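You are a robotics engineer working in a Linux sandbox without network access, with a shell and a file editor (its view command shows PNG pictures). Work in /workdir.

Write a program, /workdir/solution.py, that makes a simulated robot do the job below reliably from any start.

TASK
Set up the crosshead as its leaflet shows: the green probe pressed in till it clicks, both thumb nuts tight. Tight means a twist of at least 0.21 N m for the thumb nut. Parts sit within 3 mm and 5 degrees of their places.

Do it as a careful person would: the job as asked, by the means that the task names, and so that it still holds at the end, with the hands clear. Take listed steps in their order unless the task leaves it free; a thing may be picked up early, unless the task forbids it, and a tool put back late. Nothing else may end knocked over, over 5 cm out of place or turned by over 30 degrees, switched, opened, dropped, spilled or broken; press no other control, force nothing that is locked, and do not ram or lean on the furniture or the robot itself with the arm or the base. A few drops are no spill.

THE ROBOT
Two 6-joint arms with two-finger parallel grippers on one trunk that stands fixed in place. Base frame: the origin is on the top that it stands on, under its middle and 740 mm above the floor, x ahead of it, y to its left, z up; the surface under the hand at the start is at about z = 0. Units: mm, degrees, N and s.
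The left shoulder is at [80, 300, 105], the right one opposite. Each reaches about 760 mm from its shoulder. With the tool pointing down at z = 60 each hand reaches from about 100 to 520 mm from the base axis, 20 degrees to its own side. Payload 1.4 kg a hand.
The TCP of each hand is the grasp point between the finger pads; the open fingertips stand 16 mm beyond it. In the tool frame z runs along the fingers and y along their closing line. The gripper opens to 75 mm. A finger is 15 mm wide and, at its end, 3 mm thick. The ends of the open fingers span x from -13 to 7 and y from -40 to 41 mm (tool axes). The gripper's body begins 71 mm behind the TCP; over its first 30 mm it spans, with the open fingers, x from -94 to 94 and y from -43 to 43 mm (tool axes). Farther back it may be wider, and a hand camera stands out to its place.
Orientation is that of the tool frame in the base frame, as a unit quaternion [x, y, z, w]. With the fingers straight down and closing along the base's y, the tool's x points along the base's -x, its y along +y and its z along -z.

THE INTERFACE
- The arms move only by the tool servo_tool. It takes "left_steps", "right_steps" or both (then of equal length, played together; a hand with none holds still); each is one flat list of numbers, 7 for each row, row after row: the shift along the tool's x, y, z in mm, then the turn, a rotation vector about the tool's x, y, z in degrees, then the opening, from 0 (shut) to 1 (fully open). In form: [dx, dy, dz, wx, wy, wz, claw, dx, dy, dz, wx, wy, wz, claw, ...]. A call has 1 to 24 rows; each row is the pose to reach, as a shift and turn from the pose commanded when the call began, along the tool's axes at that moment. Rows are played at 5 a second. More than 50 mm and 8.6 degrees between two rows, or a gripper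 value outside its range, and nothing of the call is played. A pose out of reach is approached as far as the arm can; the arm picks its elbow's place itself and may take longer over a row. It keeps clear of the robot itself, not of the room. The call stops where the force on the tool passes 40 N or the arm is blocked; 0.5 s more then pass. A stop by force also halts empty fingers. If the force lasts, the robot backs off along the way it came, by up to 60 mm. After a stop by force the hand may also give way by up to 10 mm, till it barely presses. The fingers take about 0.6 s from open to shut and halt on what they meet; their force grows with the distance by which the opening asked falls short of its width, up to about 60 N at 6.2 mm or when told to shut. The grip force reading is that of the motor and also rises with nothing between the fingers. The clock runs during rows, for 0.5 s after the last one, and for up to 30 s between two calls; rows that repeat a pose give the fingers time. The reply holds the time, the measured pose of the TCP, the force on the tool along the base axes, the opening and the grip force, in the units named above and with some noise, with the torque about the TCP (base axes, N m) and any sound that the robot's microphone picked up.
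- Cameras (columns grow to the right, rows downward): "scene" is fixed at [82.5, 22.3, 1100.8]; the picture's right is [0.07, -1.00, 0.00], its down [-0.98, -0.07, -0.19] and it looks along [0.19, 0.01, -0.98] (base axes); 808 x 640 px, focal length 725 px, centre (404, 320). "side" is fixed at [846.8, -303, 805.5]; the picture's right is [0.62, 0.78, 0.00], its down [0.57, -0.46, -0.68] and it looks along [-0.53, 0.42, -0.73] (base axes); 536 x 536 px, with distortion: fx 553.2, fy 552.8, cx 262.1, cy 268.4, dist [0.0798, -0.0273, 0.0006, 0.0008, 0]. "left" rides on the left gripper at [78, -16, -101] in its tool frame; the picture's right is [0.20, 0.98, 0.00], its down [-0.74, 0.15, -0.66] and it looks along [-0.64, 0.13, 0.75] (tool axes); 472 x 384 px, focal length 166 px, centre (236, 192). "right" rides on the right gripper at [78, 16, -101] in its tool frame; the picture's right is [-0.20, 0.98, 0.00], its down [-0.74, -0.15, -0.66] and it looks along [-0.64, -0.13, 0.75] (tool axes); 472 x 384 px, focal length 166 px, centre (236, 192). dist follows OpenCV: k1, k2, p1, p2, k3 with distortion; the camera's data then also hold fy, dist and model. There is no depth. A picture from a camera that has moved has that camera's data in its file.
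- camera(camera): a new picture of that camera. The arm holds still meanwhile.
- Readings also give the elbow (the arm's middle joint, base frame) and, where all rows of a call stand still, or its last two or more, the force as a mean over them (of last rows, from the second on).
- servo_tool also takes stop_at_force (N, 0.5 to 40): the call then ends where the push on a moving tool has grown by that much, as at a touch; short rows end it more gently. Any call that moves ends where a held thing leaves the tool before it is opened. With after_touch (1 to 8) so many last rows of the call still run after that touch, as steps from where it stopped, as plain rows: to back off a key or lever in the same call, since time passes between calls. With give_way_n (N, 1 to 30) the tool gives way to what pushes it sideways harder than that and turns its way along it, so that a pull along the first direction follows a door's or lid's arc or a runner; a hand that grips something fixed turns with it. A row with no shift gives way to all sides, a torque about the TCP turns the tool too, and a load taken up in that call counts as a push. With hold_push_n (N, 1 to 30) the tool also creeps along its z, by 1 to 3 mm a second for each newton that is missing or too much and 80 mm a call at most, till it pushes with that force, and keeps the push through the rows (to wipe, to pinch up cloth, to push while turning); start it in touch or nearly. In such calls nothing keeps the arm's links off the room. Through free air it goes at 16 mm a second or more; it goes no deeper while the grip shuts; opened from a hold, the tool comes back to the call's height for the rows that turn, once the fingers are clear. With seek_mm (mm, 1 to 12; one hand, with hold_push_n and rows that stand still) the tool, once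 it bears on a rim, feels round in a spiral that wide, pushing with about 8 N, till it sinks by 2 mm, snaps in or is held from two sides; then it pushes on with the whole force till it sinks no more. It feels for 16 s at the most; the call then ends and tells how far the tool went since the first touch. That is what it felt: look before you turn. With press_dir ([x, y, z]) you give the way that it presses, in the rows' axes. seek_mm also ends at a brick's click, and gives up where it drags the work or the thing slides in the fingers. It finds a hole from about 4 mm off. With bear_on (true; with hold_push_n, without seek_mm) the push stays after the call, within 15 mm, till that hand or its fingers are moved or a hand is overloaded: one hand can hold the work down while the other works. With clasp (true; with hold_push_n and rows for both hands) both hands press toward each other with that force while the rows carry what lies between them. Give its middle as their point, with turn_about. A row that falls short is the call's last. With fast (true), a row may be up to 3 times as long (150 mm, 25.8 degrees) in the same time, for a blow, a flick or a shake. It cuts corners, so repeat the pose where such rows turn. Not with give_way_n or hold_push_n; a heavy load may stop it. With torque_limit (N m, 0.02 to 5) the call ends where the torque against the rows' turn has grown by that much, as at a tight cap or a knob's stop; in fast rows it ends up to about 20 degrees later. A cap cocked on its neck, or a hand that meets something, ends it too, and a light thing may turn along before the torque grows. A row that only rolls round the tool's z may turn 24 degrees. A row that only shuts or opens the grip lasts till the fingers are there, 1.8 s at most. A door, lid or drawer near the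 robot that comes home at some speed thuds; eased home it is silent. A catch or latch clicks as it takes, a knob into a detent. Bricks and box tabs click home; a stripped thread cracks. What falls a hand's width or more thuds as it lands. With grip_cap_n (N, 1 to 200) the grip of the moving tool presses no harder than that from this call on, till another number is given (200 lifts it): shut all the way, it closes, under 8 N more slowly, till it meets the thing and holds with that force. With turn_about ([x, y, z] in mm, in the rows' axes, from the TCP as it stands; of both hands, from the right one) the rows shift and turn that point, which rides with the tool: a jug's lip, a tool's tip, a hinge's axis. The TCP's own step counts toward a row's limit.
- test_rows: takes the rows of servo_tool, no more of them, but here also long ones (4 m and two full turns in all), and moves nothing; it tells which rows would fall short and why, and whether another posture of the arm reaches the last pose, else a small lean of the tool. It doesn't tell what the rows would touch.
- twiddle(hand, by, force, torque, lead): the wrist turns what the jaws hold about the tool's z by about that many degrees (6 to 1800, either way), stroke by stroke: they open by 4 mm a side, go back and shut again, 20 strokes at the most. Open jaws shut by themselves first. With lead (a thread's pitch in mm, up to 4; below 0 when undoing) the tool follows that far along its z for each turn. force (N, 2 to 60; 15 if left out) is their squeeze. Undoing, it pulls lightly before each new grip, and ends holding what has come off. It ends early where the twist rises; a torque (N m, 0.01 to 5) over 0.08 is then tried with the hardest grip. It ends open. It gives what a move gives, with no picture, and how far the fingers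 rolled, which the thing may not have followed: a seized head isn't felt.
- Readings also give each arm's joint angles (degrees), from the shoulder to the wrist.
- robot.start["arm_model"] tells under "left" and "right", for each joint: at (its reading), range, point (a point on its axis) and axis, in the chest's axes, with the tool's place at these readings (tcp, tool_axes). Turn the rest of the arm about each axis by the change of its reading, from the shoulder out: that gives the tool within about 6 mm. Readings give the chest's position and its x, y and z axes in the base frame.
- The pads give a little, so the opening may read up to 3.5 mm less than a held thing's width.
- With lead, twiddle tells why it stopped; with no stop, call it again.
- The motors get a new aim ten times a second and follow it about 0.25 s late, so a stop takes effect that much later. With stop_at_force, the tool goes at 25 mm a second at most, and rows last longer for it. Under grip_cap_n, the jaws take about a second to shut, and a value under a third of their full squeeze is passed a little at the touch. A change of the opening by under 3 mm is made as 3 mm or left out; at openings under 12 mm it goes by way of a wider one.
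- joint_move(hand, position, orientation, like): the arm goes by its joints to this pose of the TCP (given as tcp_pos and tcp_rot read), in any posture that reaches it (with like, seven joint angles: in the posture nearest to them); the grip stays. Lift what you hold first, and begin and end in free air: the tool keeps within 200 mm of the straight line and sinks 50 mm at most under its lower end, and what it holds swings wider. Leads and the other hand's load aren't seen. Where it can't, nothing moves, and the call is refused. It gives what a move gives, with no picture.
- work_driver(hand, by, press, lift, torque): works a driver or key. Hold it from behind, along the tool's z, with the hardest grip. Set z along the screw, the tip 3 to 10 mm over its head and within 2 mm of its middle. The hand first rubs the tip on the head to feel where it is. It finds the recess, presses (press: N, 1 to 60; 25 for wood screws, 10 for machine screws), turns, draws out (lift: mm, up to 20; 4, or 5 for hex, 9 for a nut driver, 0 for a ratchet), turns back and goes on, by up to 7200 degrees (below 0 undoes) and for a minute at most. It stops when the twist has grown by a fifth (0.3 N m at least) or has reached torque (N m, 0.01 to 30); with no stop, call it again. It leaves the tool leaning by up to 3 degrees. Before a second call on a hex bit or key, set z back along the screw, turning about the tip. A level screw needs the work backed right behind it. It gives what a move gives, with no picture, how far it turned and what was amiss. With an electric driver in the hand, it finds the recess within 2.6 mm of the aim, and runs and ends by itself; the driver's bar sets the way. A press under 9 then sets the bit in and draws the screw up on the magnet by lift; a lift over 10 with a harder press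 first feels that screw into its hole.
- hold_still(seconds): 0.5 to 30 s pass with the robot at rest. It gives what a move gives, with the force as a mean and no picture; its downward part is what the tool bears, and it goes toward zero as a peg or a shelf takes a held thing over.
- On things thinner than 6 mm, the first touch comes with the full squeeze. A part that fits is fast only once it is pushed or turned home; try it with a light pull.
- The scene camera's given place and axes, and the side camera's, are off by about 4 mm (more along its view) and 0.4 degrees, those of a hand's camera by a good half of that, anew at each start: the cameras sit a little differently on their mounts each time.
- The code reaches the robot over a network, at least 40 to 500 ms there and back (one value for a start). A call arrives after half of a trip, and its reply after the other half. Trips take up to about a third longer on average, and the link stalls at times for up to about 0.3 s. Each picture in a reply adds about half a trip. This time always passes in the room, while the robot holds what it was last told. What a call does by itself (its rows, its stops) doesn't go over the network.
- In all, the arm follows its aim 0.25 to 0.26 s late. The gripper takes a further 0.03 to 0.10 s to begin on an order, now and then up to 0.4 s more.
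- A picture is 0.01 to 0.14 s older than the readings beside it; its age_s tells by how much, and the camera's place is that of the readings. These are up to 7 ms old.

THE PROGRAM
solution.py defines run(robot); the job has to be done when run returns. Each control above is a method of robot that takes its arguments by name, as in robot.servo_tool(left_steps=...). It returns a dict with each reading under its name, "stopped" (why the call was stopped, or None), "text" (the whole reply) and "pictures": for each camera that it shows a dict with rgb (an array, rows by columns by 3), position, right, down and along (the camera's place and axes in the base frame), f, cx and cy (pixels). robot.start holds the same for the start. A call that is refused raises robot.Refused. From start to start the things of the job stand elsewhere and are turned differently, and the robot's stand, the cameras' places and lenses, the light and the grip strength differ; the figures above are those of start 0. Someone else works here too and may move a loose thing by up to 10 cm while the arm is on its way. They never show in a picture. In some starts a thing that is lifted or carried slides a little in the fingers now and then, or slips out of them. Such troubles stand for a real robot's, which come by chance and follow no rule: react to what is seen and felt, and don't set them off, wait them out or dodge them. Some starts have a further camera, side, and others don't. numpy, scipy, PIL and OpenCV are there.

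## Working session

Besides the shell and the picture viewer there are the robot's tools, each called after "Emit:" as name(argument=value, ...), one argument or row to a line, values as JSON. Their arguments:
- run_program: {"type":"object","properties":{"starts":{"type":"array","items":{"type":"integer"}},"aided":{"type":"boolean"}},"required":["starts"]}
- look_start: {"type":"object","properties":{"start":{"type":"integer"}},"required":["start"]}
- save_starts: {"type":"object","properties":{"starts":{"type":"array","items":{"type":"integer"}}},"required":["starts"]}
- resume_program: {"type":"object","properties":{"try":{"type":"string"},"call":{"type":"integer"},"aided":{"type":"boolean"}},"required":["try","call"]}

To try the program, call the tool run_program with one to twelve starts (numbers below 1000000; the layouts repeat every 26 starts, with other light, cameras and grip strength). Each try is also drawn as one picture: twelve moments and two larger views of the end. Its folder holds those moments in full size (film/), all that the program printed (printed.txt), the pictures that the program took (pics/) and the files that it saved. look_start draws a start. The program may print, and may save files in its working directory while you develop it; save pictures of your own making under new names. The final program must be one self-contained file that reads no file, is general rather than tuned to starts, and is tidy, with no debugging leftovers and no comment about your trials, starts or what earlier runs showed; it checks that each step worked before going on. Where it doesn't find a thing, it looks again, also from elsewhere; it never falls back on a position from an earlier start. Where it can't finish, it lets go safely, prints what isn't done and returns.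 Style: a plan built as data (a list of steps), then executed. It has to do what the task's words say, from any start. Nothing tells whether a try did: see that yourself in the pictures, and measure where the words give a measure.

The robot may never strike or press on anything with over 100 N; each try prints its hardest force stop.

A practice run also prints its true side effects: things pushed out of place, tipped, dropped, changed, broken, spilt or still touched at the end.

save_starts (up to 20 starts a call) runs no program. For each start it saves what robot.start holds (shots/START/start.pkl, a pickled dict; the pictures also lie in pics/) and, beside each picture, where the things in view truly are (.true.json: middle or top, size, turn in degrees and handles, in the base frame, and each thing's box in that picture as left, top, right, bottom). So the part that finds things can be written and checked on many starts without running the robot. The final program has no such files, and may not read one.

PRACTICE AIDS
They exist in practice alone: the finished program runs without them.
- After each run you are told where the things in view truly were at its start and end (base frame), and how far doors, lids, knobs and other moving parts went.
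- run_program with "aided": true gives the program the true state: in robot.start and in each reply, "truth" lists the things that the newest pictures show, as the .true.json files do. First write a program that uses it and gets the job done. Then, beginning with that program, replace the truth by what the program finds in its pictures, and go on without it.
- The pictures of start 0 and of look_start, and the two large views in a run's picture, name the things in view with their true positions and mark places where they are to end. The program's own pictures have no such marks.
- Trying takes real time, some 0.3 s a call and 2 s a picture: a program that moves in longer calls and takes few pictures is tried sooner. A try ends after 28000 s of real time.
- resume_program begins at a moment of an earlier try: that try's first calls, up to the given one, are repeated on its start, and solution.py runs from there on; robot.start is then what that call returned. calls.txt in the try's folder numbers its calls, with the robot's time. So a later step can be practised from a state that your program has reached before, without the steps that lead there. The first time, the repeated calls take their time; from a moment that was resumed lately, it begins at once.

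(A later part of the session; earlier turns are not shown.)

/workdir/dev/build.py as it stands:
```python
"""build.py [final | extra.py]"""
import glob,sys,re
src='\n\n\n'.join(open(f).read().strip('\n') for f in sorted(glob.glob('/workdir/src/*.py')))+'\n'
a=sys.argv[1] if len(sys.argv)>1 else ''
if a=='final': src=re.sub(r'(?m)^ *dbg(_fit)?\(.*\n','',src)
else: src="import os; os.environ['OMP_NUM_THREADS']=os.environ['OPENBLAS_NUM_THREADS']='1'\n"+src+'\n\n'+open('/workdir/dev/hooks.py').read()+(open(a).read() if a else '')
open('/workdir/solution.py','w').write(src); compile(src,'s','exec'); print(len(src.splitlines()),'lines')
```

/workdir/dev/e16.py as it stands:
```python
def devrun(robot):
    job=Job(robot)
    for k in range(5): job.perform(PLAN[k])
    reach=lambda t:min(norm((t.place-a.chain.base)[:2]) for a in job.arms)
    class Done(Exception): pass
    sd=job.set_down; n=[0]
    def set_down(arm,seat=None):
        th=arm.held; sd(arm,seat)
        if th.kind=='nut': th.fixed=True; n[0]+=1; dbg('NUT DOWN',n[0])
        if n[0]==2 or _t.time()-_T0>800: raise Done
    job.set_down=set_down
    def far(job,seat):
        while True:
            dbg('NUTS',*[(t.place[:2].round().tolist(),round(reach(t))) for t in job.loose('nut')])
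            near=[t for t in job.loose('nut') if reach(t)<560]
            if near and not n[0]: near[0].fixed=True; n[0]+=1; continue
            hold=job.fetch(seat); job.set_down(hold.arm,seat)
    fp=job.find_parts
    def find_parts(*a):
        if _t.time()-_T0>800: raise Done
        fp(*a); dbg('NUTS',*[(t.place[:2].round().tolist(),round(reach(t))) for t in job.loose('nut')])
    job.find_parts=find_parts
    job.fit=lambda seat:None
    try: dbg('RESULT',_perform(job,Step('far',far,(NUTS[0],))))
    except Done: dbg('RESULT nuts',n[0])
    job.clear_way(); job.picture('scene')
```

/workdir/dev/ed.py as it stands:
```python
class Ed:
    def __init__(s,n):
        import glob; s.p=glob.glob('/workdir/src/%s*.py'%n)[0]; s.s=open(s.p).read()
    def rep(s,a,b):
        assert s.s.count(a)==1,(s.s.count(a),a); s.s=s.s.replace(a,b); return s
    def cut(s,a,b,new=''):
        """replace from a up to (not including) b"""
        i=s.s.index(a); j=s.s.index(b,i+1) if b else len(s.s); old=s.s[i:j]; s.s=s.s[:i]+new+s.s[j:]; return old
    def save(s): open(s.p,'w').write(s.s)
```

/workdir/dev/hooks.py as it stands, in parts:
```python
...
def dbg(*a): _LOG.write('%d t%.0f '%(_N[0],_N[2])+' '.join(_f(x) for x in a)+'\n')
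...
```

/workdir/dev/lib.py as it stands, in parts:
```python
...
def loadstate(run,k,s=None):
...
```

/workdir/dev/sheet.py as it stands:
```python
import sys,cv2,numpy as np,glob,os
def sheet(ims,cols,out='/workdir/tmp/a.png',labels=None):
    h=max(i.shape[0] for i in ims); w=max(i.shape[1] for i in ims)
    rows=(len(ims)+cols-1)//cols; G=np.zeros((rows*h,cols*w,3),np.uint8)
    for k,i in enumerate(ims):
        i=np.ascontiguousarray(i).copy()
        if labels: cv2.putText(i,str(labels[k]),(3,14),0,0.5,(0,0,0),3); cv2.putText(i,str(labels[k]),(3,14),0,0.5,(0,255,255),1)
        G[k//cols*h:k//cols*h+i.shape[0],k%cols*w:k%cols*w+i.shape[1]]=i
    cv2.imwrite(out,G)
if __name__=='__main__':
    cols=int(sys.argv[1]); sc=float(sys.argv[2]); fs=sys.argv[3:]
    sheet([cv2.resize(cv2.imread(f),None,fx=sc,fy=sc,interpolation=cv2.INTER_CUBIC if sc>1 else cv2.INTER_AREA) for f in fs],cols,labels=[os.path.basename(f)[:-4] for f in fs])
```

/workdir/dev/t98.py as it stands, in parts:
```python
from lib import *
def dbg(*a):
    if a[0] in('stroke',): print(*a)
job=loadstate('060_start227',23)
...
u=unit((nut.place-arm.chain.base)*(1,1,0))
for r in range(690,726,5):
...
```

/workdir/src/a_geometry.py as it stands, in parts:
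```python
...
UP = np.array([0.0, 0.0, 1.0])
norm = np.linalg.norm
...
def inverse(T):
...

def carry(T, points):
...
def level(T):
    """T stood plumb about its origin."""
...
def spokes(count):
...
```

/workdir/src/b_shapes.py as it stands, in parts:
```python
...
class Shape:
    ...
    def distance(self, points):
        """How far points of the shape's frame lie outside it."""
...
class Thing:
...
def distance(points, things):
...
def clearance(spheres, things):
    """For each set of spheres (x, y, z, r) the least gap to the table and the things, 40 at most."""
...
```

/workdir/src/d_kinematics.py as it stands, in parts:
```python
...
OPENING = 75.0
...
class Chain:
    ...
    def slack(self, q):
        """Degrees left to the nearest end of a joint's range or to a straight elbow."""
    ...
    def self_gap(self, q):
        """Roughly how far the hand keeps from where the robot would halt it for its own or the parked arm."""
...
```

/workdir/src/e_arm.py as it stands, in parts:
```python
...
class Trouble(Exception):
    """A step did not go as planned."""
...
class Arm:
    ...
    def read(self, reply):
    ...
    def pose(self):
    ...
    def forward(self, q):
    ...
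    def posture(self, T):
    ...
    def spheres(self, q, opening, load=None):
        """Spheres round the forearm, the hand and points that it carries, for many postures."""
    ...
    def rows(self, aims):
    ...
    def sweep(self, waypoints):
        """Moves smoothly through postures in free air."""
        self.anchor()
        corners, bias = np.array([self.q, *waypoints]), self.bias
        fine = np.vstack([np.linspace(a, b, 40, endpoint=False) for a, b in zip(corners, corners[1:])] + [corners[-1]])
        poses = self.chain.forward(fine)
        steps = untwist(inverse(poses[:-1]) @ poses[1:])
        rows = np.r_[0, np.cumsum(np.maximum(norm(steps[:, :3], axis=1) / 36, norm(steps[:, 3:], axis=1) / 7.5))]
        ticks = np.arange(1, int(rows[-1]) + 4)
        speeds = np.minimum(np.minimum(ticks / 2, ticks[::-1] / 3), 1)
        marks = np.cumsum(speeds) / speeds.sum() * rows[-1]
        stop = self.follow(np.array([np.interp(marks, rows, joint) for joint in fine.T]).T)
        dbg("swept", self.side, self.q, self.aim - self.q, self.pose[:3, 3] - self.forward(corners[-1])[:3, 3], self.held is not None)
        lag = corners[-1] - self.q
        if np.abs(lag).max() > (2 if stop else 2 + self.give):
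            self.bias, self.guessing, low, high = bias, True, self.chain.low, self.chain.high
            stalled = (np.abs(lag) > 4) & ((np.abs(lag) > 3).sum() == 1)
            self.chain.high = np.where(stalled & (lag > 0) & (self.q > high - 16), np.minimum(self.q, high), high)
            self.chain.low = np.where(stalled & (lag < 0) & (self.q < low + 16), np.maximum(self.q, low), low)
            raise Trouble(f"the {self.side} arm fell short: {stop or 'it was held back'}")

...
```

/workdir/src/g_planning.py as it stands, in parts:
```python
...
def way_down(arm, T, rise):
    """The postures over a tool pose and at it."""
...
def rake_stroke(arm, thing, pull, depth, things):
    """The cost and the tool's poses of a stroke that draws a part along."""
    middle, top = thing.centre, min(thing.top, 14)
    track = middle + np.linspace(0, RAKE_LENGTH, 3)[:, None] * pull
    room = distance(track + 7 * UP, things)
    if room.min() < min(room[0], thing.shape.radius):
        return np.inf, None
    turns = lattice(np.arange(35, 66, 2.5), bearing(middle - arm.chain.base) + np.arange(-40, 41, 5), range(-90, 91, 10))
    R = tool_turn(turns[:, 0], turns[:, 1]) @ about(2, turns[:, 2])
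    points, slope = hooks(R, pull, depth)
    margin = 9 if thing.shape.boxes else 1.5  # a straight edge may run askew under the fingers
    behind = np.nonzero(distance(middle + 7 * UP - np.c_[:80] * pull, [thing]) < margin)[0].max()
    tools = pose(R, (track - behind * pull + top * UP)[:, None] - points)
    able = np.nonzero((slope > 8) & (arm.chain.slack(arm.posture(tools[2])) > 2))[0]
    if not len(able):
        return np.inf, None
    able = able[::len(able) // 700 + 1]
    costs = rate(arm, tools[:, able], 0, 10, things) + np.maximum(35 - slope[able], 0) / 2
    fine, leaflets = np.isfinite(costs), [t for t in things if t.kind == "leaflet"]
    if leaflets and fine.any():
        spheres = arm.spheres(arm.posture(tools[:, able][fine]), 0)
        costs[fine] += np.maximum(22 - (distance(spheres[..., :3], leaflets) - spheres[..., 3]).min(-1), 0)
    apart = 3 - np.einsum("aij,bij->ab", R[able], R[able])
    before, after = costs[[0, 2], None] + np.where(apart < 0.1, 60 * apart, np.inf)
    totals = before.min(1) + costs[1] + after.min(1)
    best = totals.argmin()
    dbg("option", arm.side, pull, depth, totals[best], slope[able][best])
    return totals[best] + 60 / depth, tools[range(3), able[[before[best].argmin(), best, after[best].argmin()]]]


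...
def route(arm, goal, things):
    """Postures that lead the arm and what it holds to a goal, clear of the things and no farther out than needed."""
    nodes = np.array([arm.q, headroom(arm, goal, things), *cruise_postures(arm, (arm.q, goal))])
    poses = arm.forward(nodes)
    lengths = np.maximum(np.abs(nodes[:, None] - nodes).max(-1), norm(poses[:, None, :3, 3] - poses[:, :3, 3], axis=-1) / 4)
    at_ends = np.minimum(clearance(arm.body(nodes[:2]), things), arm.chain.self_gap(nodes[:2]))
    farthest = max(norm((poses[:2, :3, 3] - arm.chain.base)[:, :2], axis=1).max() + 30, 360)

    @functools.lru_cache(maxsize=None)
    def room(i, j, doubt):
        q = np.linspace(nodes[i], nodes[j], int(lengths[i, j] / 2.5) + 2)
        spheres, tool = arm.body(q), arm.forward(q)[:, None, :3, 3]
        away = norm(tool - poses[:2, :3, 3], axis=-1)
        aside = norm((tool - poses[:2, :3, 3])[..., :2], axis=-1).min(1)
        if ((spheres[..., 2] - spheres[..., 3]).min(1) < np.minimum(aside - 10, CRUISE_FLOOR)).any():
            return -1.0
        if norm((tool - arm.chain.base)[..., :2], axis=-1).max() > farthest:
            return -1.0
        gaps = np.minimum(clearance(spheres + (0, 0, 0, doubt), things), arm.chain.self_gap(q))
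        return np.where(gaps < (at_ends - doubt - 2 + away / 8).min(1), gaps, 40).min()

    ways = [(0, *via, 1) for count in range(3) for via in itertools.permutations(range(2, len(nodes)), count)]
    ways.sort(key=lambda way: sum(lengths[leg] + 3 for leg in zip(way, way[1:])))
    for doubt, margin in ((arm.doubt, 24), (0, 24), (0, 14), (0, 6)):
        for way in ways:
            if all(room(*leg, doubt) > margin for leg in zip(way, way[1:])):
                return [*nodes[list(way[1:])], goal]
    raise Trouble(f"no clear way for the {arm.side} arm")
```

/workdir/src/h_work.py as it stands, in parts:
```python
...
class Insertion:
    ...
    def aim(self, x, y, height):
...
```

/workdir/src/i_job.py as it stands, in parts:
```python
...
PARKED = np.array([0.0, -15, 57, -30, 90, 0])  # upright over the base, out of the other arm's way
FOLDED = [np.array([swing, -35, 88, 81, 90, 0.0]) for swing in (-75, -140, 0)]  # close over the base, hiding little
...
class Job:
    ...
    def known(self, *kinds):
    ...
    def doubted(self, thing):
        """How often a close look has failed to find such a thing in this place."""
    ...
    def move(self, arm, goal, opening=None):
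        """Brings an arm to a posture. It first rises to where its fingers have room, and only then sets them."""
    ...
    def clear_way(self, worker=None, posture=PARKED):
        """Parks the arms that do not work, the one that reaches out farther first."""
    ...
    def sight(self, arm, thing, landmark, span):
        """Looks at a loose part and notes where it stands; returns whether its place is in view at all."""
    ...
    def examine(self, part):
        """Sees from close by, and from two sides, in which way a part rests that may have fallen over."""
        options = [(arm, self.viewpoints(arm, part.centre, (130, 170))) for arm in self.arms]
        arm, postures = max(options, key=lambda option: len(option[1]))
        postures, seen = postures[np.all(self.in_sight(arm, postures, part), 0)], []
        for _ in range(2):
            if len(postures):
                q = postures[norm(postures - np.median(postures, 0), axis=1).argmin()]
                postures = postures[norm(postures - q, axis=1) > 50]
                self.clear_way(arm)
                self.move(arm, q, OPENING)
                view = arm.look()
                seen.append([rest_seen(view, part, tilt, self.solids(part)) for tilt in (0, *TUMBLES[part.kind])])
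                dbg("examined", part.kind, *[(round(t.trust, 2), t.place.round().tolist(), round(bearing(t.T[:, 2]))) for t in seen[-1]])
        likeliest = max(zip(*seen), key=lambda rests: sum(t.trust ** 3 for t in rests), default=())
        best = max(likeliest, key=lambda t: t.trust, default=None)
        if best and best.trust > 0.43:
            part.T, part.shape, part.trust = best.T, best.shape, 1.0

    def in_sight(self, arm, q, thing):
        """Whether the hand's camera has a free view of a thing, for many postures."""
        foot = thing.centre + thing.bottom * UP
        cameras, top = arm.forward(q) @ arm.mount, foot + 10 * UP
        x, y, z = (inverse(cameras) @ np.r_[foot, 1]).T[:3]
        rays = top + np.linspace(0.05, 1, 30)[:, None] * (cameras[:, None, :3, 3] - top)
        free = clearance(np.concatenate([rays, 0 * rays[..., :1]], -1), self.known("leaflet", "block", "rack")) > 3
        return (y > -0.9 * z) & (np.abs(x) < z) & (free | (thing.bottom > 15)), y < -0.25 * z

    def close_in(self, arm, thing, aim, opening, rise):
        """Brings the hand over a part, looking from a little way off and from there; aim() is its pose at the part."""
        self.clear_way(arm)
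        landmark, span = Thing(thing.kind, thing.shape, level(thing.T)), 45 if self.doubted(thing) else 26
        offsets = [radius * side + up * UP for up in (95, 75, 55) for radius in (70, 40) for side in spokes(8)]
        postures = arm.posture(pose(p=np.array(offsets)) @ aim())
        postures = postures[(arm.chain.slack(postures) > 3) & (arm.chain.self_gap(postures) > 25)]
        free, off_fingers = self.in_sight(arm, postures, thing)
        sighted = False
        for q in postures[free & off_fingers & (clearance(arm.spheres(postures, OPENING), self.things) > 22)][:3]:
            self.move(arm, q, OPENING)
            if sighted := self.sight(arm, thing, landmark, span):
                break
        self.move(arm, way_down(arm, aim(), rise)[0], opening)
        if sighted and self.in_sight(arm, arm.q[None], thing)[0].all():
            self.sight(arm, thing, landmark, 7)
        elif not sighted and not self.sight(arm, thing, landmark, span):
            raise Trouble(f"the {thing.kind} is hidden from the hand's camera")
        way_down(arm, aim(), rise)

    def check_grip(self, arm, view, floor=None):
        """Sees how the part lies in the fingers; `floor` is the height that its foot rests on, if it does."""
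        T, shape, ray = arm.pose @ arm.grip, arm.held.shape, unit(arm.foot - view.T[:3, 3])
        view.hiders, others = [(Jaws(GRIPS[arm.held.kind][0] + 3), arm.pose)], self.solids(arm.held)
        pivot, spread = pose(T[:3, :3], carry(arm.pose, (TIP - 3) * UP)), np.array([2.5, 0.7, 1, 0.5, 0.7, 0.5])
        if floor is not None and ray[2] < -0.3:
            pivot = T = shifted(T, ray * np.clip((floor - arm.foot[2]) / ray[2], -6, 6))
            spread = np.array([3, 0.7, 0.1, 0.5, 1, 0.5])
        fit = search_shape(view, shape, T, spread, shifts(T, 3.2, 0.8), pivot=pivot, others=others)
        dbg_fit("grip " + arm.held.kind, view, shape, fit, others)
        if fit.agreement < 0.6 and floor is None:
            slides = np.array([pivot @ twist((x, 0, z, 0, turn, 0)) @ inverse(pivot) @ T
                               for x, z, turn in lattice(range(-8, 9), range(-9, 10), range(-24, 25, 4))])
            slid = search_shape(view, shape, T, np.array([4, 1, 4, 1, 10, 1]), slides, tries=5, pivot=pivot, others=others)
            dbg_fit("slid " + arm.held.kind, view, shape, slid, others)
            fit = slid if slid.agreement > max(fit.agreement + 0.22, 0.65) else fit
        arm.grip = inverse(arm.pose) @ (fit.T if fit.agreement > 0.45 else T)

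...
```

View /workdir/tmp/a.png

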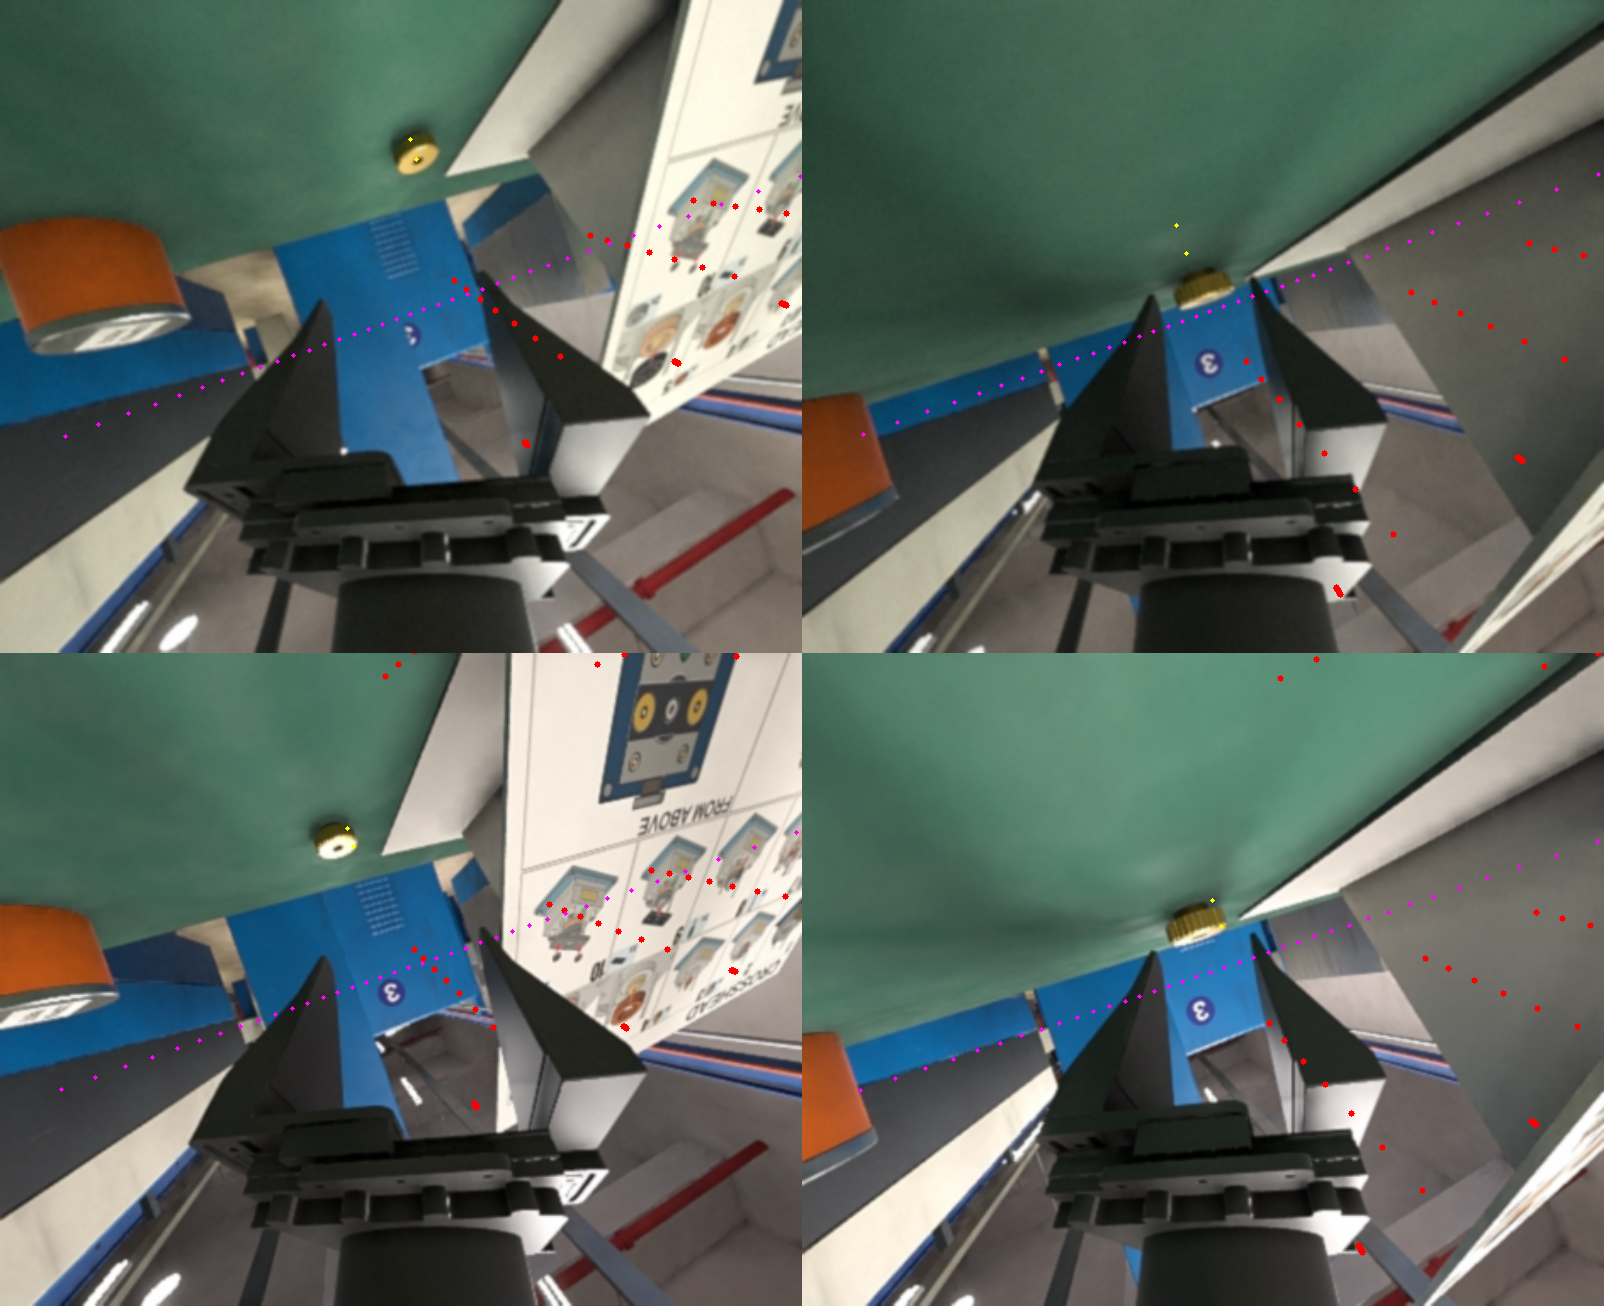

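```bash
cd /workdir; python - <<'E'
import sys; sys.path.insert(0,'dev')
from ed import Ed
e=Ed('e_arm')
e.rep('''        """Moves smoothly through postures in free air."""''','''        """Moves smoothly through postures in free air; an arm that ends stretched out slows down early, lest it sway."""''')
e.rep('''        ticks = np.arange(1, int(rows[-1]) + 4)
        speeds = np.minimum(np.minimum(ticks / 2, ticks[::-1] / 3), 1)
''','''        ease = 9 if norm((poses[-1, :3, 3] - self.chain.base)[:2]) > 520 else 3
        ticks = np.arange(int(rows[-1]) + ease) + 1
        speeds = np.minimum(np.minimum(1.5 * ticks, ticks[::-1]) / ease, 1)
''')
e.save()
e=Ed('b_shapes')
e.s+='''

def leaflet_gap(spheres, things):
    """For each set of spheres the least gap to the leaflet, which is light and whose place is known only roughly."""
    gaps = [distance(spheres[..., :3], [t]) - spheres[..., 3] for t in things if t.kind == "leaflet"]
    return np.min([np.full(spheres.shape[:-1], 40.0), *gaps], 0).min(-1)
'''
e.save()
e=Ed('g_planning')
e.cut('    fine, leaflets = ','    apart = 3','''    fine = np.isfinite(costs)
    costs[fine] += np.maximum(22 - leaflet_gap(arm.spheres(arm.posture(tools[:, able][fine]), 0), things), 0)
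''')
e.rep('''    """Postures that lead the arm and what it holds to a goal, clear of the things and no farther out than needed."""
''','''    """Postures that lead the arm and what it holds to a goal, clear of the things and no farther out than needed.

    Behind the robot and at its sides the room is unseen, so the hand keeps in there if it can.
    """
''')
e.rep('''
    @functools.lru_cache(maxsize=None)
    def room''','''    outward = np.array([-1, np.sign(arm.chain.base[1]), 0])
    bounds = np.maximum(((poses[:2, :3, 3] - arm.chain.base) * outward).max(0) + 60, 220)

    @functools.lru_cache(maxsize=None)
    def room''')
e.rep('''        return np.where(gaps < (at_ends - doubt - 2 + away / 8).min(1), gaps, 40).min()
''','''        gap = np.where(gaps < (at_ends - doubt - 2 + away / 8).min(1), gaps, 40).min()
        return gap if ((tool - arm.chain.base) * outward < bounds).all() else min(gap, 20)
''')
e.save()
e=Ed('i_job')
e.cut('    def in_sight(self','    def check_grip','''    def in_sight(self, arm, q, thing):
        """For many postures: whether the hand's camera sees a thing, does so off the fingers, and well past the leaflet."""
        foot = thing.centre + thing.bottom * UP
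        cameras, top = arm.forward(q) @ arm.mount, foot + 10 * UP
        x, y, z = (inverse(cameras) @ np.r_[foot, 1]).T[:3]
        rays = top + np.linspace(0.05, 1, 30)[:, None] * (cameras[:, None, :3, 3] - top)
        rays = np.concatenate([rays, 0 * rays[..., :1]], -1)
        free = (clearance(rays, self.known("leaflet", "block", "rack")) > 3) | (thing.bottom > 15)
        return (y > -0.9 * z) & (np.abs(x) < z) & free, y < -0.25 * z, leaflet_gap(rays, self.things) > 18

    def close_in(self, arm, thing, aim, opening, rise):
        """Brings the hand over a part, looking from a little way off and from there; aim() is its pose at the part."""
        self.clear_way(arm)
        landmark, span = Thing(thing.kind, thing.shape, level(thing.T)), 45 if self.doubted(thing) else 26
        offsets = [radius * side + up * UP for up in (95, 75, 55) for radius in (70, 40) for side in spokes(8)]
        postures = arm.posture(pose(p=np.array(offsets)) @ aim())
        postures = postures[(arm.chain.slack(postures) > 3) & (arm.chain.self_gap(postures) > 25)]
        free, off_fingers, past_leaflet = self.in_sight(arm, postures, thing)
        good = free & off_fingers & (clearance(arm.spheres(postures, OPENING), self.things) > 22)
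        sighted = False
        for q in [*postures[good & past_leaflet], *postures[good & ~past_leaflet]][:3]:
            self.move(arm, q, OPENING)
            if sighted := self.sight(arm, thing, landmark, span):
                break
        self.move(arm, way_down(arm, aim(), rise)[0], opening)
        free, _, past_leaflet = self.in_sight(arm, arm.q[None], thing)
        if sighted and free.all() and past_leaflet.all():
            self.sight(arm, thing, landmark, 7)
        elif not sighted and not self.sight(arm, thing, landmark, span):
            raise Trouble(f"the {thing.kind} is hidden from the hand's camera")
        way_down(arm, aim(), rise)

''')
e.rep("postures[np.all(self.in_sight(arm, postures, part), 0)]","postures[np.all(self.in_sight(arm, postures, part)[:2], 0)]")
e.save()
E
grep -n "in_sight" src/*.py; cat > dev/t100.py <<'E'
from lib import *
job=loadstate('060_start227',23)
print(leaflet_gap(np.zeros((0,5,4)),job.things).shape, leaflet_gap(np.zeros((2,5,4)),[]))
arm=job.arms[1]; arm.held=None
for k in range(3):
  for g in ([30.4,42,63,17,91,13.5],[26.8,38,40,60,120,30],[40,10,90,60,90,0],[-30,10,90,60,90,0],PARKED):
    arm.q=FOLDED[k]; t=time.time()
    try:
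        w=route(arm,np.array(g,float),job.things)
        fine=np.vstack([np.linspace(a,b,30) for a,b in zip([arm.q]+w,w)]); p=arm.forward(fine)[:,:3,3]
        print(k,g,len(w),'ymin %.0f xmin %.0f'%(p[:,1].min(),p[:,0].min()),round(time.time()-t,2))
    except Trouble as e: print(k,g,e)
E
cd dev; python t100.py; python t98.py; cd ..;  grep -v -E " (found|calibrated|option|examined) " runs/070_start279/log.txt | sed -E 's/ +/ /g' | awk '$1>=62 && $1<=145' | cut -c1-170 | grep -v "swept left"
```

```text
src/i_job.py:290:        postures, seen = postures[np.all(self.in_sight(arm, postures, part)[:2], 0)], []
src/i_job.py:305:    def in_sight(self, arm, q, thing):
src/i_job.py:322:        free, off_fingers, past_leaflet = self.in_sight(arm, postures, thing)
src/i_job.py:330:        free, _, past_leaflet = self.in_sight(arm, arm.q[None], thing)
(0,) [40. 40.]
0 [30.4, 42, 63, 17, 91, 13.5] 3 ymin -476 xmin 121 0.03
0 [26.8, 38, 40, 60, 120, 30] 2 ymin -509 xmin 121 0.02
0 [40, 10, 90, 60, 90, 0] 2 ymin -470 xmin 121 0.02
0 [-30, 10, 90, 60, 90, 0] 2 ymin -520 xmin 121 0.01
0 [  0. -15.  57. -30.  90.   0.] 2 ymin -519 xmin 121 0.01
1 [30.4, 42, 63, 17, 91, 13.5] 3 ymin -476 xmin -35 0.8
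1 [26.8, 38, 40, 60, 120, 30] 3 ymin -467 xmin -35 0.82
1 [40, 10, 90, 60, 90, 0] 3 ymin -507 xmin -35 0.09
1 [-30, 10, 90, 60, 90, 0] 3 ymin -530 xmin -35 0.07
1 [  0. -15.  57. -30.  90.   0.] 3 ymin -464 xmin -35 0.33
2 [30.4, 42, 63, 17, 91, 13.5] 2 ymin -311 xmin 236 0.02
2 [26.8, 38, 40, 60, 120, 30] 2 ymin -311 xmin 236 0.02
2 [40, 10, 90, 60, 90, 0] 2 ymin -311 xmin 236 0.01
2 [-30, 10, 90, 60, 90, 0] 2 ymin -480 xmin 236 0.01
2 [  0. -15.  57. -30.  90.   0.] 2 ymin -311 xmin 236 0.01
[689.08  13.37   0.  ] [('rack', array([477.,  -5.,   0.])), ('leaflet', array([561., 283.,   0.]))]
690 ('right', np.float64(10.5), np.float64(50.0), array([4.66, 0.  , 9.71]), np.float64(0.0), array([26.93, 63.95, 41.61, 19.46, 86.65, -2.34])) 0.0
695 ('right', np.float64(14.1), np.float64(50.0), array([4.66, 0.  , 9.71]), np.float64(0.17), array([27.21, 64.67, 40.83, 18.9 , 92.06, 14.95])) 2.4
700 ('right', np.float64(18.7), np.float64(52.5), array([ 4.03,  0.  , 11.86]), np.float64(0.0), array([26.89, 64.46, 41.82, 16.24, 86.57, -2.29])) 2.1
705 ('right', np.float64(21.1), np.float64(52.5), array([5.03, 0.  , 9.86]), np.float64(0.17), array([27.4 , 65.95, 39.95, 16.11, 92.92, 14.91])) 2.0
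710 ('right', np.float64(30.6), np.float64(52.5), array([5.03, 0.  , 9.86]), np.float64(0.17), array([27.38, 68.76, 34.39, 18.86, 92.9 , 14.9 ])) 1.9
715 None 1.7
  rake right -174.44562163675036 [38.68 35.35 33.59] [37.63 51.51 43.67] 28.8
720 None 1.6
  rake right -174.9629675978699 [20.67 24.37 22.32] [46.32 40.72 53.33] 26.5
725 None 1.6
  rake right -174.27310714764167 [26.22 26.01 23.08] [44.77 43.34 55.19] 25.0
62 t119 NUT DOWN 1
62 t119 NUTS ([668.0, 10.0], 674)
62 t119 hold nut right 19.34 tilt 53 [5.03 0. 9.86] 20 bank 0.17
66 t136 swept right [30.51 42.18 63.91 16.62 91.03 13.75] [-0.06 0.9 -1.35 0.8 -0.14 0.06] [-4.2 1.08 -5.26] False
67 t136 #23 locate nut agree 0.92 n 66
67 t136 sighted nut [667.68 10.14 0.89] [669.29 10.27 0.01] 0.91 [668.46 10.12 0.4 ] 0.89
68 t140 swept right [26.41 66.88 34.05 21.07 87.8 11.2 ] [-0.05 -0.46 0.78 -0.28 -0.33 -0.08] [ 3.12 -1.78 -2.57] False
69 t140 unsteady [-1.17 -0.44 -2.26]
71 t142 #24 locate nut agree 0.79 n 81
71 t142 sighted nut [671.12 10.55 -0.33] [669.91 10.13 0.01] 0.76 [670.8 10.49 -0.27] 0.81
78 t149 TROUBLE the right hand was held back
81 t153 anchored False [26.72 66.7 28.3 26.61 87.58 11.45] [27. 66.06 28.73 26.26 87.58 11.53]
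82 t154 swept right [26.89 67.95 22.69 29.83 87.58 11.6 ] [ 0.3 0.39 -0.6 1.03 0.2 -0.02] [1.22 0.84 5.91] False
84 t162 swept right [-76.4 -34.73 87.33 81.61 88.7 -1.72] [ 1.28 -0.55 0.7 0.1 1.44 1.5 ] [-1.45 0.83 1.32] False
89 t186 swept right [27.47 41.46 50.09 33.79 94.52 4.67] [-0.09 0.13 0.59 -0.51 -0.29 0.04] [-4.76 8.92 4.48] False
91 t189 swept right [ 17.35 39.81 62.01 32.37 57.09 -30.88] [-0.18 -0.36 0.54 -0.34 -0.53 -0.19] [-1.16 0.7 -2.01] False
92 t189 NUTS ([669.0, 5.0], 676)
92 t189 NUTS ([669.0, 5.0], 676)
92 t189 hold nut right 25.16 tilt 53 [ 4.03 0. 11.86] 25 bank 0.00
93 t196 swept right [31.4 42.63 60.37 19.67 92.97 3.47] [ 0.14 0.17 0.53 -0.51 0.52 0.18] [-1.34 3.07 2.88] False
94 t196 #25 locate nut agree 0.91 n 64
94 t196 sighted nut [666.68 9.36 1.7 ] [669.95 10.05 0.01] 0.87 [668.93 9.8 0.5 ] 0.87
95 t200 swept right [27.77 67.92 30.09 24.5 91.1 0.97] [ 0.07 -0.34 1.15 -0.61 0.15 0.19] [ 2.74 -3.06 -0.45] False
96 t200 unsteady [2.43 1.48 5.77]
98 t201 #26 locate nut agree 0.85 n 80
98 t201 sighted nut [673.09 9.96 -0.27] [672.19 9.65 -0.03] 0.77 [673. 9.97 -0.29] 0.83
107 t210 at grasp [-1.92 0.51 -0.87 -0.15 -0.2 0. ] [-8.9 -4.6 -1.3]
108 t212 shut 26.80 55.90 [-3.38 1.55 -1.73 -0.13 -0.42 -0.05] [0.32 0.25 0.41]
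110 t213 unsteady [2.78 1.51 6.37]
112 t214 #27 grip nut agree 0.20 n 75
112 t214 #28 slid nut agree 0.77 n 79
114 t214 set down [130. 180. 1.39] 80.00 [7.72]
115 t218 STOPPED stopped in row 1 (right hand): the held thing left the tool; the commanded pose is now the measured one
115 t218 TROUBLE the nut slipped out of the fingers
118 t222 anchored False [28.03 62.95 35.48 21.41 90.63 1.37] [28.14 63.21 34.05 22.21 90.78 1.31]
120 t230 swept right [-74.73 -35.18 87.84 80.76 89.75 -0.3 ] [-0.35 0.01 0.22 0.36 0.03 0.2 ] [1.19 0.1 1.76] False
121 t231 anchored False [ -1.59 -14.75 56.62 -29.91 88.58 -1.1 ] [ -1.34 -14.82 56.68 -29.91 88.8 -1.31]
126 t255 swept right [26.06 38.92 55.8 30.89 93.4 3.99] [ 0.3 0.64 -1.28 0.59 0.12 0. ] [ 0.2 -1.75 -2.26] False
128 t259 swept right [ 19.59 49.21 36.28 47.37 58.41 -28.71] [-0.14 0.75 -1.9 1.53 -0.29 -0.5 ] [ 0.52 -0.1 -2.53] False
129 t259 NUTS ([667.0, 5.0], 675)
129 t259 NUTS ([667.0, 5.0], 675)
129 t259 hold nut right 29.74 tilt 53 [5.03 0. 9.86] 0 bank 0.17
130 t266 swept right [ 28.15 42.14 62.28 20.19 104.89 24.6 ] [ 0.21 -0.23 -0.06 -0.28 0.11 0.06] [-0.1 0.3 -0.65] False
131 t266 #29 locate nut agree 0.92 n 65
131 t266 sighted nut [659.41 5.42 2.82] [663.95 6.32 0.01] 0.81 [662.82 6.05 0.72] 0.85
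132 t268 swept right [ 30.47 65.42 36.01 22.33 106.48 25.97] [ 0.22 0.53 -1.88 1.97 0.36 0.25] [ 1.12 1.34 -1.55] False
133 t268 unsteady [1.87 1.19 4.66]
135 t269 #30 locate nut agree 0.95 n 84
135 t269 sighted nut [663.8 7.58 -0.56] [661.71 7.75 -0.04] 0.90 [663.58 7.68 -0.65] 0.95
139 t274 at grasp [ 0.57 -0.24 -0.45 0.4 0.13 -0.08] [3.7 2.2 0.3]
140 t275 shut 29.60 55.90 [ 1.45 -1.2 -1.15 0.33 0.28 -0.11] [0.88 0.45 0.26]
142 t276 #31 grip nut agree 0.33 n 77
142 t276 #32 slid nut agree 0.47 n 65
144 t276 set down [130. 150. 1.39] 80.00 [3.59]
```

```bash
cd /workdir; python - <<'E'
import sys; sys.path.insert(0,'dev')
from ed import Ed
e=Ed('e_arm')
e.rep('''        bias = self.bias
        for tries_left in range(4, -1, -1):
            miss = norm((carry(self.pose, point) - carry(T, point)) * (1, 1, 0.6))
            if miss < (tolerance * (1.6 - 0.15 * tries_left) if tries_left else 3.5):
                return
''','''        bias, tries = self.bias, 10 if self.stretched(self.q) else 4
        for tries_left in range(tries, -1, -1):
            miss = norm((carry(self.pose, point) - carry(T, point)) * (1, 1, 0.6))
            if tries > 4:
                dbg("settling", carry(self.pose, point) - carry(T, point), self.aim - self.q, self.force)
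            if miss < (tolerance * (1.6 - 0.6 * tries_left / tries) if tries_left else 3.5):
                return
''')
e.rep('''        ease = 9 if norm((poses[-1, :3, 3] - self.chain.base)[:2]) > 520 else 3
''','''        ease = 9 if self.stretched(corners[-1]) else 3
''')
e.rep('''    def joints(self, q):''','''    def stretched(self, q):
        """Whether the hand is so far out that the arm sways and sticks more than elsewhere."""
        return norm((self.chain.forward(q)[:3, 3] - self.chain.base)[:2]) > 540

    def joints(self, q):''')
e.save()
E
python - <<'E'
s=open('/workdir/dev/e16.py').read()
s=s.replace("if th.kind=='nut': th.fixed=True; n[0]+=1; dbg('NUT DOWN',n[0])","if th.kind=='nut': th.fixed=True; n[0]+=1; dbg('NUT DOWN',n[0])")
s=s.replace("    fp=job.find_parts\n","    fp=job.find_parts\n    cand=job.candidates\n    job.candidates=lambda *a:[t for t in cand(*a) if not any(o.fixed and o.kind=='nut' and norm(o.place-t.place)<30 for o in job.things)]\n")
open('/workdir/dev/e16.py','w').write(s)
E
python dev/build.py dev/e16.py
```

```text
2427 lines
```

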